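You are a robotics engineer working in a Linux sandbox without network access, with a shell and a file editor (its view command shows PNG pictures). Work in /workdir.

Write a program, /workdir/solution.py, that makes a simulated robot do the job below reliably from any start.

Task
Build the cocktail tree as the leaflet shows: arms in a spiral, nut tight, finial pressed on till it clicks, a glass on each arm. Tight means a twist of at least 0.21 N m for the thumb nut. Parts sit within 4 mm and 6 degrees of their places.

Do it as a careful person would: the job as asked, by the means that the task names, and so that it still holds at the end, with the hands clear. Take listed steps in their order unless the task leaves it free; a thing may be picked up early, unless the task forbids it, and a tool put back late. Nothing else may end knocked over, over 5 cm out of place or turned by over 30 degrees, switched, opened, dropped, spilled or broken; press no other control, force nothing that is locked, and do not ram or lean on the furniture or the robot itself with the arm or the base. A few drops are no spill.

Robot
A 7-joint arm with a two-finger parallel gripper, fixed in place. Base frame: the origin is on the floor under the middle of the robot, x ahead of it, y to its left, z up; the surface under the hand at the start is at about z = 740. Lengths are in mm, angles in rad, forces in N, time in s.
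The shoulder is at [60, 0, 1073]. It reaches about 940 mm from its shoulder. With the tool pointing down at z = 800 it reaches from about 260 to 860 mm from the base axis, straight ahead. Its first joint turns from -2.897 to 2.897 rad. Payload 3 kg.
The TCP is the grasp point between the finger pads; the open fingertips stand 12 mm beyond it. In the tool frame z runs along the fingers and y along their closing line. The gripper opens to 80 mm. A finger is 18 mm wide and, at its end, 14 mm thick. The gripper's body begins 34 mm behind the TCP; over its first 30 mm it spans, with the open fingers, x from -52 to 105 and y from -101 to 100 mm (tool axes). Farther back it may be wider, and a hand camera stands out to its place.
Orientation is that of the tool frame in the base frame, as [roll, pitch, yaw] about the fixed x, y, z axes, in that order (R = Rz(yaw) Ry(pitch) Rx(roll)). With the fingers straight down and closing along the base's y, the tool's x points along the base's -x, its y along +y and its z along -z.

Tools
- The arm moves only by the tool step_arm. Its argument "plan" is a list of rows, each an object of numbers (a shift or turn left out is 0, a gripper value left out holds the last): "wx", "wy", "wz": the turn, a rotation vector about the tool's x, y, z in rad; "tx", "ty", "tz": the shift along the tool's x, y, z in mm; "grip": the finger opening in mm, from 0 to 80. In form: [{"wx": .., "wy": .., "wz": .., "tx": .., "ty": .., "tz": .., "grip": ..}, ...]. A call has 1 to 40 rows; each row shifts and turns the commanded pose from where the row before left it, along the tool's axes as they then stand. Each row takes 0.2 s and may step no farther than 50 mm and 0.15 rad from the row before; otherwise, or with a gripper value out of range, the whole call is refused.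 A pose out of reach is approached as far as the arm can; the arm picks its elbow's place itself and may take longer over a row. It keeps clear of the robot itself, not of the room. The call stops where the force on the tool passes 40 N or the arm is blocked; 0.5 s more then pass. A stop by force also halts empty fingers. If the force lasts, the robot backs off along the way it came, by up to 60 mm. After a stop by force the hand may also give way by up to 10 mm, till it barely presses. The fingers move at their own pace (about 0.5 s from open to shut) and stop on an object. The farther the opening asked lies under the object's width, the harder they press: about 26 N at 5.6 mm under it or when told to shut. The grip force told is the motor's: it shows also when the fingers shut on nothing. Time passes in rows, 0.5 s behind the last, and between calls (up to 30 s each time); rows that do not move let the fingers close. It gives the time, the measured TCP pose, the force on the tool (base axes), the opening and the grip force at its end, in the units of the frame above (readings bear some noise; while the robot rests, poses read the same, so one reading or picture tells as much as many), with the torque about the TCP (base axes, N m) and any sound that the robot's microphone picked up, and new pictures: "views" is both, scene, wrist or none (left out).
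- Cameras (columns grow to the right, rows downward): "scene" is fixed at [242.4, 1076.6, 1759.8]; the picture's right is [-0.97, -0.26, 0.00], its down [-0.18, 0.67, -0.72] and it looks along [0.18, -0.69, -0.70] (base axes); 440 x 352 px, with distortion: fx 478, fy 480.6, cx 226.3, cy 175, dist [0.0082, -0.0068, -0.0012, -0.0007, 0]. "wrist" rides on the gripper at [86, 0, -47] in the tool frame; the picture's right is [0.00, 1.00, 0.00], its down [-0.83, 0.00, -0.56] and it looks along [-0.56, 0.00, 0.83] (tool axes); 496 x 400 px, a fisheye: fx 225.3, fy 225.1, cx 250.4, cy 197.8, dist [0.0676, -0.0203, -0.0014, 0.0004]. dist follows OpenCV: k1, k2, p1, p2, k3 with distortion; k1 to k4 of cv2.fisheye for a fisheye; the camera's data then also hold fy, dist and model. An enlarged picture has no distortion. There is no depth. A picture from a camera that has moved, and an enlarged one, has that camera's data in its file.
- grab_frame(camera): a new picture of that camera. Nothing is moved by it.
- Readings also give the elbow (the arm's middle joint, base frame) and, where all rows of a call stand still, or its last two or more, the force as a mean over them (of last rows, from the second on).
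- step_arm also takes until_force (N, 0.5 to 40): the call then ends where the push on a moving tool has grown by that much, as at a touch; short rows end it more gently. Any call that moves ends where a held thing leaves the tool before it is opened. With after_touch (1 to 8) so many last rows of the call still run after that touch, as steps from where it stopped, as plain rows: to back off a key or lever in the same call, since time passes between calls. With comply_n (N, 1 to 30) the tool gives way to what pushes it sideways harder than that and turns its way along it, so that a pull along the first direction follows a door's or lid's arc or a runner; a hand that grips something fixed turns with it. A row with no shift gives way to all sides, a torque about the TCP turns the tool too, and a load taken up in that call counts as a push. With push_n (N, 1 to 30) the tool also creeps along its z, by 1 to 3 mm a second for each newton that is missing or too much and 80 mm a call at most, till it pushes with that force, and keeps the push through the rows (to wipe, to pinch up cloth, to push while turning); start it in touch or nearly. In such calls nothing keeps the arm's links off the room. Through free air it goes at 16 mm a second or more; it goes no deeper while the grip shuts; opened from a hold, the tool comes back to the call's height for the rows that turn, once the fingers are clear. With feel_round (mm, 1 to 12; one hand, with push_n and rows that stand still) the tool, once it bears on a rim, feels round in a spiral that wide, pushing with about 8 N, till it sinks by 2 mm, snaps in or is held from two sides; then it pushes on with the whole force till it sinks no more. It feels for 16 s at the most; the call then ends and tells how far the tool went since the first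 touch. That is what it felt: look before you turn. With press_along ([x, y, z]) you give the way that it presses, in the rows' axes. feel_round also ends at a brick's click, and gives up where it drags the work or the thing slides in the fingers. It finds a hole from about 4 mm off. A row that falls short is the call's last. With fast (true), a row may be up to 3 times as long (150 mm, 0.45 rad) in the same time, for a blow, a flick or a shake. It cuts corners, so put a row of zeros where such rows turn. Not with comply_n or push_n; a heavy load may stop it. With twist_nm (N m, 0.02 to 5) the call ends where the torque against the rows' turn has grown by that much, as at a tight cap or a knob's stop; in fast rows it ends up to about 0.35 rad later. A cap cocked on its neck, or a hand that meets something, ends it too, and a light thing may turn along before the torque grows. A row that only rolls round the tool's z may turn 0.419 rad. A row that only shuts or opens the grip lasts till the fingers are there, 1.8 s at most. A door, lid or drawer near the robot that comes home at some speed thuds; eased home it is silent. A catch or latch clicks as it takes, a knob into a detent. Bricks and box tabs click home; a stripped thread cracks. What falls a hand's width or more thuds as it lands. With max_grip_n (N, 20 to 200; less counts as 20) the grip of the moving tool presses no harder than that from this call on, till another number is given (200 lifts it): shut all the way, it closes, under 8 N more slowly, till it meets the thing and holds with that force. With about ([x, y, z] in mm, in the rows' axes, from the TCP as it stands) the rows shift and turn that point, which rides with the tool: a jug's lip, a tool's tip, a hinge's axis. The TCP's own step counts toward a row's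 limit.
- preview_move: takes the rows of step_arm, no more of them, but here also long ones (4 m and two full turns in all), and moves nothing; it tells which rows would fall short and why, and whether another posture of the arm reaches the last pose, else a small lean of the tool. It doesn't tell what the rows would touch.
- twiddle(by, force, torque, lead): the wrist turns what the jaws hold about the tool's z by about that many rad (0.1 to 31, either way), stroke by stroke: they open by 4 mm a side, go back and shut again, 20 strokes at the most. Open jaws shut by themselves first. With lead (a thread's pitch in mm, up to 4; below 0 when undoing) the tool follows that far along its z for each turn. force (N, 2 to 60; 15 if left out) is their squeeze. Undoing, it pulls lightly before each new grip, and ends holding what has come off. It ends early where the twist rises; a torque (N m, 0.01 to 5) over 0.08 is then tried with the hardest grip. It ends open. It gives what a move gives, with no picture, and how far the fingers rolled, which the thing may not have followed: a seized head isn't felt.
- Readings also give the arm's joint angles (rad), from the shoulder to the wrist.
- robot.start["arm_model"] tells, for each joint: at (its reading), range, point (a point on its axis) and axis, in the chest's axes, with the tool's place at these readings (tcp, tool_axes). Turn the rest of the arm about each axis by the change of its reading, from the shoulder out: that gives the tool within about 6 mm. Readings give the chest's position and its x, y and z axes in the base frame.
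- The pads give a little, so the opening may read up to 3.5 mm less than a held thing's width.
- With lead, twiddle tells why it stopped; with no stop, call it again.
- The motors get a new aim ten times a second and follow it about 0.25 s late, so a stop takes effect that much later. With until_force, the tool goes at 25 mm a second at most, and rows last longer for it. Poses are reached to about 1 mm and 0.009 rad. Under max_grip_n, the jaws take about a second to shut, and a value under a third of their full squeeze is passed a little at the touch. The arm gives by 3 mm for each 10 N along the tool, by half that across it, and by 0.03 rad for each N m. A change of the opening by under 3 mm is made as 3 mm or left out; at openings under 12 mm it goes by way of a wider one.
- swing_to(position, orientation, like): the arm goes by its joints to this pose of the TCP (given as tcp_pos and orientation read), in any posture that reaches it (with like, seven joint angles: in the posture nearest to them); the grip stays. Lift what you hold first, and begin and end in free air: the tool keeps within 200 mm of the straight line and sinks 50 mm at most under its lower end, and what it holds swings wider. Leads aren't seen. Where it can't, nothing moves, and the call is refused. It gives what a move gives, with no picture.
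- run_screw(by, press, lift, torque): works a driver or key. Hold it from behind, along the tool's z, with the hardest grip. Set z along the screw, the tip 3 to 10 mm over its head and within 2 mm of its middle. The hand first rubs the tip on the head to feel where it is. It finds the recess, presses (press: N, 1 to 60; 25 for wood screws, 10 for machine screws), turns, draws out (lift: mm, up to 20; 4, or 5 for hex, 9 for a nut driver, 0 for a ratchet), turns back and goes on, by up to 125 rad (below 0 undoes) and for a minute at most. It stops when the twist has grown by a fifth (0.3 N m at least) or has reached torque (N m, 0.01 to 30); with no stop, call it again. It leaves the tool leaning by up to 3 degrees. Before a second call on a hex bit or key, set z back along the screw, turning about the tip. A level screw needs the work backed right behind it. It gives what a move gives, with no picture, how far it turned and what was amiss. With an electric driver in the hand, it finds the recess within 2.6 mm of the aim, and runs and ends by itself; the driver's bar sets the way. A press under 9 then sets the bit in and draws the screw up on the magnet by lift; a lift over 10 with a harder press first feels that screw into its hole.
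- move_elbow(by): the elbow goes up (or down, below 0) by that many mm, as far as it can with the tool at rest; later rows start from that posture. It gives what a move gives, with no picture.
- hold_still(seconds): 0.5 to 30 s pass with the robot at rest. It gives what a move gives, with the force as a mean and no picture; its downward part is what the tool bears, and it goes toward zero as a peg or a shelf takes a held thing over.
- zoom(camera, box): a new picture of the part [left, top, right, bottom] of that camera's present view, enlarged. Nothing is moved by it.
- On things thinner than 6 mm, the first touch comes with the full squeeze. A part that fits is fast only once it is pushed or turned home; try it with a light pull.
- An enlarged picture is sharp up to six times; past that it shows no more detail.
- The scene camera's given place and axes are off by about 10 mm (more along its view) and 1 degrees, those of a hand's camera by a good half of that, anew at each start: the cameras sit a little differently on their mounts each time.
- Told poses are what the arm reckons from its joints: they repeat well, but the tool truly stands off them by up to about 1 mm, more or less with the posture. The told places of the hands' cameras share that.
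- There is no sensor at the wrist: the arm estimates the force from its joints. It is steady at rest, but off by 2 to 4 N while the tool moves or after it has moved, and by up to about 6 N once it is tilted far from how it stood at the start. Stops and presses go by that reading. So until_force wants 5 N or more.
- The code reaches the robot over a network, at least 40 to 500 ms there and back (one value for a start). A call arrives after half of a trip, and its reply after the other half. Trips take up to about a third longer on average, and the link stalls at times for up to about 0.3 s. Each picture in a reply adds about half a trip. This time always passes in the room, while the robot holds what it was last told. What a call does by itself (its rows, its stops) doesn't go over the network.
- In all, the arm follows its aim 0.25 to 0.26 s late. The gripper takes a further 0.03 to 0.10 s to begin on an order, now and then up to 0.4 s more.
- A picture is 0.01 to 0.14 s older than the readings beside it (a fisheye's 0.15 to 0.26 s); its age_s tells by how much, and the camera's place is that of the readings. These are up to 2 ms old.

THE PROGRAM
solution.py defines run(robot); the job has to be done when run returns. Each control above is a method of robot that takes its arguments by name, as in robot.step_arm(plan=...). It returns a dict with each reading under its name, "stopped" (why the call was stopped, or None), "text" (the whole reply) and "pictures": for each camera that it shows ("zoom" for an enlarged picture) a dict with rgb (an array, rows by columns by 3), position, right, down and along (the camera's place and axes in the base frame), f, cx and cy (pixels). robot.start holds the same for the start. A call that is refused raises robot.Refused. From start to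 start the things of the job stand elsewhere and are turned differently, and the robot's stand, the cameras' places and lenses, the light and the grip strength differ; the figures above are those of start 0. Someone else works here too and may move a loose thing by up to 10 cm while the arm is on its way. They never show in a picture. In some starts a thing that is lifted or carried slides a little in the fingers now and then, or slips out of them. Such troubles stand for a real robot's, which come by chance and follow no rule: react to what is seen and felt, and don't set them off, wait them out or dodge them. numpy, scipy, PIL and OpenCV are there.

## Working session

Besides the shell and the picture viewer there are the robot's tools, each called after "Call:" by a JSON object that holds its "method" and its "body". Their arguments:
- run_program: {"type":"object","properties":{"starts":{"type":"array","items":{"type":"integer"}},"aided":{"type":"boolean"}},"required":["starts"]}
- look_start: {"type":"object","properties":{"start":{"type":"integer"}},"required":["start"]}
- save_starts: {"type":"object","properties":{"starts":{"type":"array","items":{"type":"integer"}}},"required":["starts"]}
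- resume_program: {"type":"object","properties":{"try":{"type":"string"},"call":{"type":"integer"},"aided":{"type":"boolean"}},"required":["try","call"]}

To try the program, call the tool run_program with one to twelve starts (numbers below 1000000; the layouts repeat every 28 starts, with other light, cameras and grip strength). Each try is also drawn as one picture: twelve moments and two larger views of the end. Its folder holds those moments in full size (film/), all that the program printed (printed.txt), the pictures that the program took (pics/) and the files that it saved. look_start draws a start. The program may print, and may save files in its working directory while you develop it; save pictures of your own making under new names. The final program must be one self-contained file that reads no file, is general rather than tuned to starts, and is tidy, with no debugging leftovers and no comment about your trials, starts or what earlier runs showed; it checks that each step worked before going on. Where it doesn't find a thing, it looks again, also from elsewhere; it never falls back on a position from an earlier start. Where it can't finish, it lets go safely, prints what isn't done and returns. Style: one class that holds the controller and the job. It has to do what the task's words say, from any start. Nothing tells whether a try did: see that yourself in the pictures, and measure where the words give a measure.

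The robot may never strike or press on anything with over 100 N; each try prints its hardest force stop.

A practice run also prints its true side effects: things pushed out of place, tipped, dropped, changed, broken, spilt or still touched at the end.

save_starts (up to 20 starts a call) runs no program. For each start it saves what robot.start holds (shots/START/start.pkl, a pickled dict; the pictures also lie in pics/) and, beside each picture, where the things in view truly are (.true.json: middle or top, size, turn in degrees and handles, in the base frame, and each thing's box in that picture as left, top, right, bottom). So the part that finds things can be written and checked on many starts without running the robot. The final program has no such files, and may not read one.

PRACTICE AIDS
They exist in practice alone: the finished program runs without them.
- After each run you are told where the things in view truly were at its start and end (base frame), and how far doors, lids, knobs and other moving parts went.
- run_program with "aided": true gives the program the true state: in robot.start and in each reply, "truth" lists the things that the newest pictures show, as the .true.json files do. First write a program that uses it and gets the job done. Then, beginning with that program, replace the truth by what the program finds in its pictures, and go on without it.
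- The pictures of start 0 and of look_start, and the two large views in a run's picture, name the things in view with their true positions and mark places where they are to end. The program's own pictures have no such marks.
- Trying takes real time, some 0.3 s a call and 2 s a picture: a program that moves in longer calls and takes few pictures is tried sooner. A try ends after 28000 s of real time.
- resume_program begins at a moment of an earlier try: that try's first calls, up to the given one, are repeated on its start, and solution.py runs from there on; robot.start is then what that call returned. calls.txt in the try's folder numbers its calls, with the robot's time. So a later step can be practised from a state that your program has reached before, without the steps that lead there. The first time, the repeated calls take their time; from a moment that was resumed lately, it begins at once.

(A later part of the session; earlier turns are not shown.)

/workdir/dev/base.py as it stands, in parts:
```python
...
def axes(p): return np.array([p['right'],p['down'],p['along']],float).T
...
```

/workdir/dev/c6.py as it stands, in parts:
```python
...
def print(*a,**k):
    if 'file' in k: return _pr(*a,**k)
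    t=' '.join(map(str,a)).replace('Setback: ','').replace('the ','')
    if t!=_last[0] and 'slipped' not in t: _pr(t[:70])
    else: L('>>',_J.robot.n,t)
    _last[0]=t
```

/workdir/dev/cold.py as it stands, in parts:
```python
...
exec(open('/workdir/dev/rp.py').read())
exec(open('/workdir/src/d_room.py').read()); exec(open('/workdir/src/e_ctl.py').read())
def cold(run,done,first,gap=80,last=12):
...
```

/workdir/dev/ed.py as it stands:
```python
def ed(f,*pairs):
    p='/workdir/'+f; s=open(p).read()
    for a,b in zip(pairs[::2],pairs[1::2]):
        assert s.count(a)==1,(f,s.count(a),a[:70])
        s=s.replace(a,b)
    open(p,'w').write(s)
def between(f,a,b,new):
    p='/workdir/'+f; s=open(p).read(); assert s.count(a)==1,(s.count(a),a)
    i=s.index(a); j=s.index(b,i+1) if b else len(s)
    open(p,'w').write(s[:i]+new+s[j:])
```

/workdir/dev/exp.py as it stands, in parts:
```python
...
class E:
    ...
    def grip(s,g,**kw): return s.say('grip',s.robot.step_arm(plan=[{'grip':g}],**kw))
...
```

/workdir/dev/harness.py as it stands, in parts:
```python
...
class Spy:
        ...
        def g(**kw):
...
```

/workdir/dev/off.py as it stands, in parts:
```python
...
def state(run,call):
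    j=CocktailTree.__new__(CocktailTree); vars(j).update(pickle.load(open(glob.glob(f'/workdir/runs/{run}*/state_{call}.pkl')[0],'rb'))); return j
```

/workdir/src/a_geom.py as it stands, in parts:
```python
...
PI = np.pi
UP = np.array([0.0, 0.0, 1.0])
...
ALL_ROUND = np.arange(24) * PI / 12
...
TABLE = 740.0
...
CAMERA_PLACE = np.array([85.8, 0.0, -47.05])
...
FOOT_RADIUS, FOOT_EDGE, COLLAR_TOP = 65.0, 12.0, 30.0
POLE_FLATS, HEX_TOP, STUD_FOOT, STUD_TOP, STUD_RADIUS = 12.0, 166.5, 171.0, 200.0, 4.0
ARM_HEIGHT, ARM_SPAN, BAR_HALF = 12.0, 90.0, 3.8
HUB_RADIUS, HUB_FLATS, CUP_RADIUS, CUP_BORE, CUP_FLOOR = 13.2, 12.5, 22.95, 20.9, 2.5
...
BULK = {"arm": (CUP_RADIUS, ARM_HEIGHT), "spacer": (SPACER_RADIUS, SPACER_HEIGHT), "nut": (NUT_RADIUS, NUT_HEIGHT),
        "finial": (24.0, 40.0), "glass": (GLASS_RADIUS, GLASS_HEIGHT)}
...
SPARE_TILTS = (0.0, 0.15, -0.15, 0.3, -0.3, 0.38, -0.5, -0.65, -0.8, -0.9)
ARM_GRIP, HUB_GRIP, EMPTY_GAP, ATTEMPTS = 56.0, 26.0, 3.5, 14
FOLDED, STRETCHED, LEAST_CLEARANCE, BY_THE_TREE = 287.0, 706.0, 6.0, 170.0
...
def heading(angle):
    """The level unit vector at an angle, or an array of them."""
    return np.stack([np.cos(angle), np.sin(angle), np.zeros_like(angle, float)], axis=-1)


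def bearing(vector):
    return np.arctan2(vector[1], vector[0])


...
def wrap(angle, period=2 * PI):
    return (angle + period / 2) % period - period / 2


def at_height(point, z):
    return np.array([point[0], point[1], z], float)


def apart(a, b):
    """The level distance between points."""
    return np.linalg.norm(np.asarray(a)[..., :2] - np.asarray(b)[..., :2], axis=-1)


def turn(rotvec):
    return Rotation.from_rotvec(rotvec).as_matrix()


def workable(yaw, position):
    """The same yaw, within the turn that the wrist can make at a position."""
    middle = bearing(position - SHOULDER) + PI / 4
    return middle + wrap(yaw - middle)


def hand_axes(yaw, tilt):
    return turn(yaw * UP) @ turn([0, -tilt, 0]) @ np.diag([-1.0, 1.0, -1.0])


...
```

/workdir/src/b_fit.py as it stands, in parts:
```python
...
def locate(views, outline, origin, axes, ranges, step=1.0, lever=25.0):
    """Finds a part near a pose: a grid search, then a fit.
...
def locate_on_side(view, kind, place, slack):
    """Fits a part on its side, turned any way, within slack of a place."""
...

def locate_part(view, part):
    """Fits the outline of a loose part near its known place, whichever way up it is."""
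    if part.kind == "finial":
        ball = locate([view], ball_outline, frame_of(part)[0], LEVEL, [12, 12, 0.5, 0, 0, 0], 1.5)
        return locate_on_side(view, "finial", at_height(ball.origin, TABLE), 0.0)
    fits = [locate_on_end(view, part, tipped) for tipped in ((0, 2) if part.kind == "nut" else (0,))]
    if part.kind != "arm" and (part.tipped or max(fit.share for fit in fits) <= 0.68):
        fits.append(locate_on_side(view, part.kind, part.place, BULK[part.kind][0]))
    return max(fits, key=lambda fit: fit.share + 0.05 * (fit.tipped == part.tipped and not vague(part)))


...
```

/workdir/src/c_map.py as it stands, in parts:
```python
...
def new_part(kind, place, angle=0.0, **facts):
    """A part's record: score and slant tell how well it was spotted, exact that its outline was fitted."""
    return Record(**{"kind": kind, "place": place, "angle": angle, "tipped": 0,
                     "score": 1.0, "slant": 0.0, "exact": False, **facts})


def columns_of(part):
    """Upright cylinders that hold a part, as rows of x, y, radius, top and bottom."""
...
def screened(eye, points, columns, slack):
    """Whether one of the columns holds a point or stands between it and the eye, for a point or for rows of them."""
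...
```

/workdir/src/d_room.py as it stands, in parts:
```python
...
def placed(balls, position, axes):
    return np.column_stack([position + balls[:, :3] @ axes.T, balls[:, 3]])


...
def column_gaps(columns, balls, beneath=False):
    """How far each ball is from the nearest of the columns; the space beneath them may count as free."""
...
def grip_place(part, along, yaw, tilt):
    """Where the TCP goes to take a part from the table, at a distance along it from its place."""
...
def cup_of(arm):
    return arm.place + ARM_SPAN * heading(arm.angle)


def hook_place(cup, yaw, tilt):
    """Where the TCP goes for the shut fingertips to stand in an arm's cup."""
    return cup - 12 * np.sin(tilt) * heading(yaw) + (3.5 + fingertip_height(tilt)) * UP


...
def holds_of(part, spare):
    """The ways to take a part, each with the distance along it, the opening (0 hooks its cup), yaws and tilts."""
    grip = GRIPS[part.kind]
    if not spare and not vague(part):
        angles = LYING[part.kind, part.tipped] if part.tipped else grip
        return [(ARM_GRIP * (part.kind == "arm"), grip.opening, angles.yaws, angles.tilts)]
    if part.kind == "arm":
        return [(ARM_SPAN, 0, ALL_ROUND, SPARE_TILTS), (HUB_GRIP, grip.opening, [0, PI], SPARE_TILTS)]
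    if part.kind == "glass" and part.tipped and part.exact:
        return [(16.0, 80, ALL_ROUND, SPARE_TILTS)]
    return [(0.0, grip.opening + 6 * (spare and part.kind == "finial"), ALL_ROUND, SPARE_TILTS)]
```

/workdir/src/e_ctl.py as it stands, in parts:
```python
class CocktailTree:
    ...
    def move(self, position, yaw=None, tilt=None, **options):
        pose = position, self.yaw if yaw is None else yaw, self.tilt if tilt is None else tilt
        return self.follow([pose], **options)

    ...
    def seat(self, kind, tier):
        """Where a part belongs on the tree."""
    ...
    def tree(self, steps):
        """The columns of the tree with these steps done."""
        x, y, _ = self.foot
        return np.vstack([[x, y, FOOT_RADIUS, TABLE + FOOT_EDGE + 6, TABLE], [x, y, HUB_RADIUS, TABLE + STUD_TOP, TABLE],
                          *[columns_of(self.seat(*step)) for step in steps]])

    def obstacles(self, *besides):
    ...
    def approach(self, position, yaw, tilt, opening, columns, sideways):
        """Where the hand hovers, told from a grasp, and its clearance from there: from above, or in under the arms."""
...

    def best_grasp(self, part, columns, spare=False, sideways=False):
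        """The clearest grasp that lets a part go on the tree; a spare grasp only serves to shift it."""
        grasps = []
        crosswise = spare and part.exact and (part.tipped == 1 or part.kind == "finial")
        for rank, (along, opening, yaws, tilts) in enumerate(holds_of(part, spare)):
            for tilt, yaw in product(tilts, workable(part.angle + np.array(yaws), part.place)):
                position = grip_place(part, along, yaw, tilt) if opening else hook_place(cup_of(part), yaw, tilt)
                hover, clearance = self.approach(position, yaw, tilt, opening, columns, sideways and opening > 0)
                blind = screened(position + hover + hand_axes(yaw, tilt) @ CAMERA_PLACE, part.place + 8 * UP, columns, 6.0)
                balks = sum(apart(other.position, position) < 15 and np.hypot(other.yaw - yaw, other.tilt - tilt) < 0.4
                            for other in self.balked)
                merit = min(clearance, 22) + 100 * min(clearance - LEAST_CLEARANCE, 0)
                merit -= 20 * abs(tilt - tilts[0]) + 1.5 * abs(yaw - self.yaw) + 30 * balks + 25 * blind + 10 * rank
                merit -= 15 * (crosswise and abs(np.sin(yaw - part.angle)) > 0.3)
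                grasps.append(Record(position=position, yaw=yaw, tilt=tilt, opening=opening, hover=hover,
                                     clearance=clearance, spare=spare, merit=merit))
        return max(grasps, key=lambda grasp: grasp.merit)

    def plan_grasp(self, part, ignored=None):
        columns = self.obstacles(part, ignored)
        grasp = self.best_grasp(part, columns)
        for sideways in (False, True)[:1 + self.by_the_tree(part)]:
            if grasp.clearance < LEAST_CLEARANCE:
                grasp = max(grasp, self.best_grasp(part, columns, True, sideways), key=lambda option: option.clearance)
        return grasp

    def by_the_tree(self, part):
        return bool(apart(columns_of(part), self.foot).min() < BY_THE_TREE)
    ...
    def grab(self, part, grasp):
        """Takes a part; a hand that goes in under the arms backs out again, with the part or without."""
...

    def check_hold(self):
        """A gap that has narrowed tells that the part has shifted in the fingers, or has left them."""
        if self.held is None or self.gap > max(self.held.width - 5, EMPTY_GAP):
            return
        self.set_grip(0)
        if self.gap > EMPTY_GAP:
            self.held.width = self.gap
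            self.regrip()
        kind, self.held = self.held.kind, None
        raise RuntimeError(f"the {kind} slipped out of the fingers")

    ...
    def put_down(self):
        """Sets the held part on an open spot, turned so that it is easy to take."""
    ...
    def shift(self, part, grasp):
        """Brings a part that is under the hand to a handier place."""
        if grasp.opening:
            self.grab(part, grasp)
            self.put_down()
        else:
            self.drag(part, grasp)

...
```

```bash
cd /workdir; cp -r src dev/src_033; python3 - <<'E'
exec(open('dev/ed.py').read())
ed('src/b_fit.py','''def locate_part(view, part):''','''def locate_leaning(view, arm):
    """Fits an arm that leans with its cup or its hub on something as high as the tree's foot."""
    fits = [locate([view], arm_outline, arm.place + raised * UP, turn(arm.angle * UP) @ turn([0, pitch, 0]),
                   [10, 10, 1.9, 0.2, 0.06, 0.12], 2.0, 40) for raised, pitch in ((1.5, -0.14), (FOOT_EDGE + 2, 0.14))]
    fit = max(fits, key=lambda fit: fit.share)
    return Record(place=at_height(fit.origin, TABLE), angle=bearing(fit.axes[:, 0]), tipped=0, share=fit.share - 0.08)


def locate_part(view, part):''',
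'''    if part.kind != "arm" and (part.tipped or max(fit.share for fit in fits) <= 0.68):
        fits.append(locate_on_side(view, part.kind, part.place, BULK[part.kind][0]))
''','''    if part.tipped or max(fit.share for fit in fits) <= 0.68:
        fits.append(locate_leaning(view, part) if part.kind == "arm"
                    else locate_on_side(view, part.kind, part.place, BULK[part.kind][0]))
''')
ed('src/d_room.py','''        return [(ARM_SPAN, 0, ALL_ROUND, SPARE_TILTS), (HUB_GRIP, grip.opening, [0, PI], SPARE_TILTS)]
''','''        return [(ARM_SPAN, 0, ALL_ROUND, SPARE_TILTS), (HUB_GRIP, grip.opening, [0, PI], SPARE_TILTS),
                (0.0, 48, np.radians([-45, -30, -15, 0, 15, 30, 45, 135, 150, 165, 180, 195, 210, 225]), SPARE_TILTS)]
''')
between('src/e_ctl.py','    def best_grasp(','    def plan_grasp(','''    def best_grasp(self, part, columns, spare=False, sideways=False):
        """The clearest grasp that lets a part go on the tree; a spare grasp only serves to shift it."""
        def rated(rank, yaw, tilt):
            along, opening, _, tilts = holds[rank]
            position = grip_place(part, along, yaw, tilt) if opening else hook_place(cup_of(part), yaw, tilt)
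            hover, clearance = self.approach(position, yaw, tilt, opening, columns, sideways and opening > 0)
            eye = position + hover + hand_axes(yaw, tilt) @ CAMERA_PLACE
            balks = sum(apart(other.position, position) < 15 and np.hypot(other.yaw - yaw, other.tilt - tilt) < 0.4
                        for other in self.balked)
            merit = min(clearance, 22) + 100 * min(clearance - LEAST_CLEARANCE, 0)
            merit -= 20 * abs(tilt - tilts[0]) + 1.5 * abs(yaw - self.yaw) + 30 * balks + 10 * rank
            merit -= 25 * screened(eye, part.place + 8 * UP, columns, 6.0)
            merit -= 15 * (crosswise and abs(np.sin(yaw - part.angle)) > 0.3)
            return Record(position=position, yaw=yaw, tilt=tilt, opening=opening, hover=hover,
                          clearance=clearance, spare=spare, rank=rank, merit=merit)

        holds = holds_of(part, spare)
        crosswise = spare and part.exact and (part.tipped == 1 or part.kind == "finial")
        grasps = sorted((rated(rank, yaw, tilt) for rank, (*_, yaws, tilts) in enumerate(holds)
                         for tilt, yaw in product(tilts, workable(part.angle + np.array(yaws), part.place))),
                        key=lambda grasp: -grasp.merit)
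        if spare and grasps[0].clearance < LEAST_CLEARANCE:
            grasps += [rated(near.rank, near.yaw + spin, np.clip(near.tilt + lean, min(SPARE_TILTS), max(SPARE_TILTS)))
                       for near, spin, lean in product(grasps[:8], (-0.09, 0, 0.09), (-0.06, 0, 0.06))]
        return max(grasps, key=lambda grasp: grasp.merit)

''')
ed('src/e_ctl.py','''        return np.vstack([[x, y, FOOT_RADIUS, TABLE + FOOT_EDGE + 6, TABLE], [x, y, HUB_RADIUS, TABLE + STUD_TOP, TABLE],
                          *[columns_of(self.seat(*step)) for step in steps]])''',
'''        return np.vstack([[x, y, FOOT_RADIUS, TABLE + FOOT_EDGE + 6, TABLE],
                          [x, y, HUB_RADIUS, TABLE + STUD_TOP, TABLE],
                          *[columns_of(self.seat(*step)) for step in steps]])''',
'''            self.grab(part, grasp)
            self.put_down()
''','''            self.grab(part, grasp)
            self.draw_out()
            self.put_down()
''',
'''    def check_hold(self):''','''    def draw_out(self):
        """Draws the held part from under the tree's arms, so that it can be lifted."""
        load = placed(self.load(), self.aim, self.axes)
        if column_gaps(self.tree(self.built)[1:], load).min() < 5:
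            short = ARM_SPAN + CUP_RADIUS + 10 - apart(load, self.foot).min()
            self.move(self.aim + short * heading(bearing(self.aim - self.foot)), step=15.0, until_force=15)

    def check_hold(self):''')
E
cat > /tmp/t1.py <<'E'
exec(open('/workdir/dev/off.py').read())
def show(j,p):
    t=time.time(); g=j.plan_grasp(p)
    print(p.kind,'r',apart(p.place,j.foot).round(),'clear %.1f'%g.clearance,'rank',g.rank,'yaw',round(np.degrees(wrap(g.yaw-p.angle))),'tilt',round(g.tilt,2),g.hover,round(time.time()-t,1),'s')
for run,call,pl,an in (('033_start4',541,[435,501,740],-72),('033_start11',495,[368,545,740],-65.5)):
    j=state(run,call); j.balked=[]; j.parts=[p for p in j.parts if p.kind!='arm']
    show(j,new_part('arm',np.array(pl,float),np.radians(an),exact=True))
import os
for run in ('033_start0','033_start1','033_start6'):
    call=sorted(int(f.split('_')[-1][:-4]) for f in glob.glob(f'/workdir/runs/{run}/state_*'))[-2]
    j=state(run,call); j.balked=[]; print(run,call,len(j.built))
    for p in j.doubted[-1:]: show(j,p)
E
python3 /tmp/t1.py
```

```text
arm r 158.0 clear 12.0 rank 2 yaw 0 tilt 0.3 [ 0.  0. 65.] 1.0 s
arm r 164.0 clear 17.3 rank 2 yaw 15 tilt 0.38 [ 0.  0. 65.] 0.9 s
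033_start0 923 18
033_start1 774 18
033_start6 489 9
```

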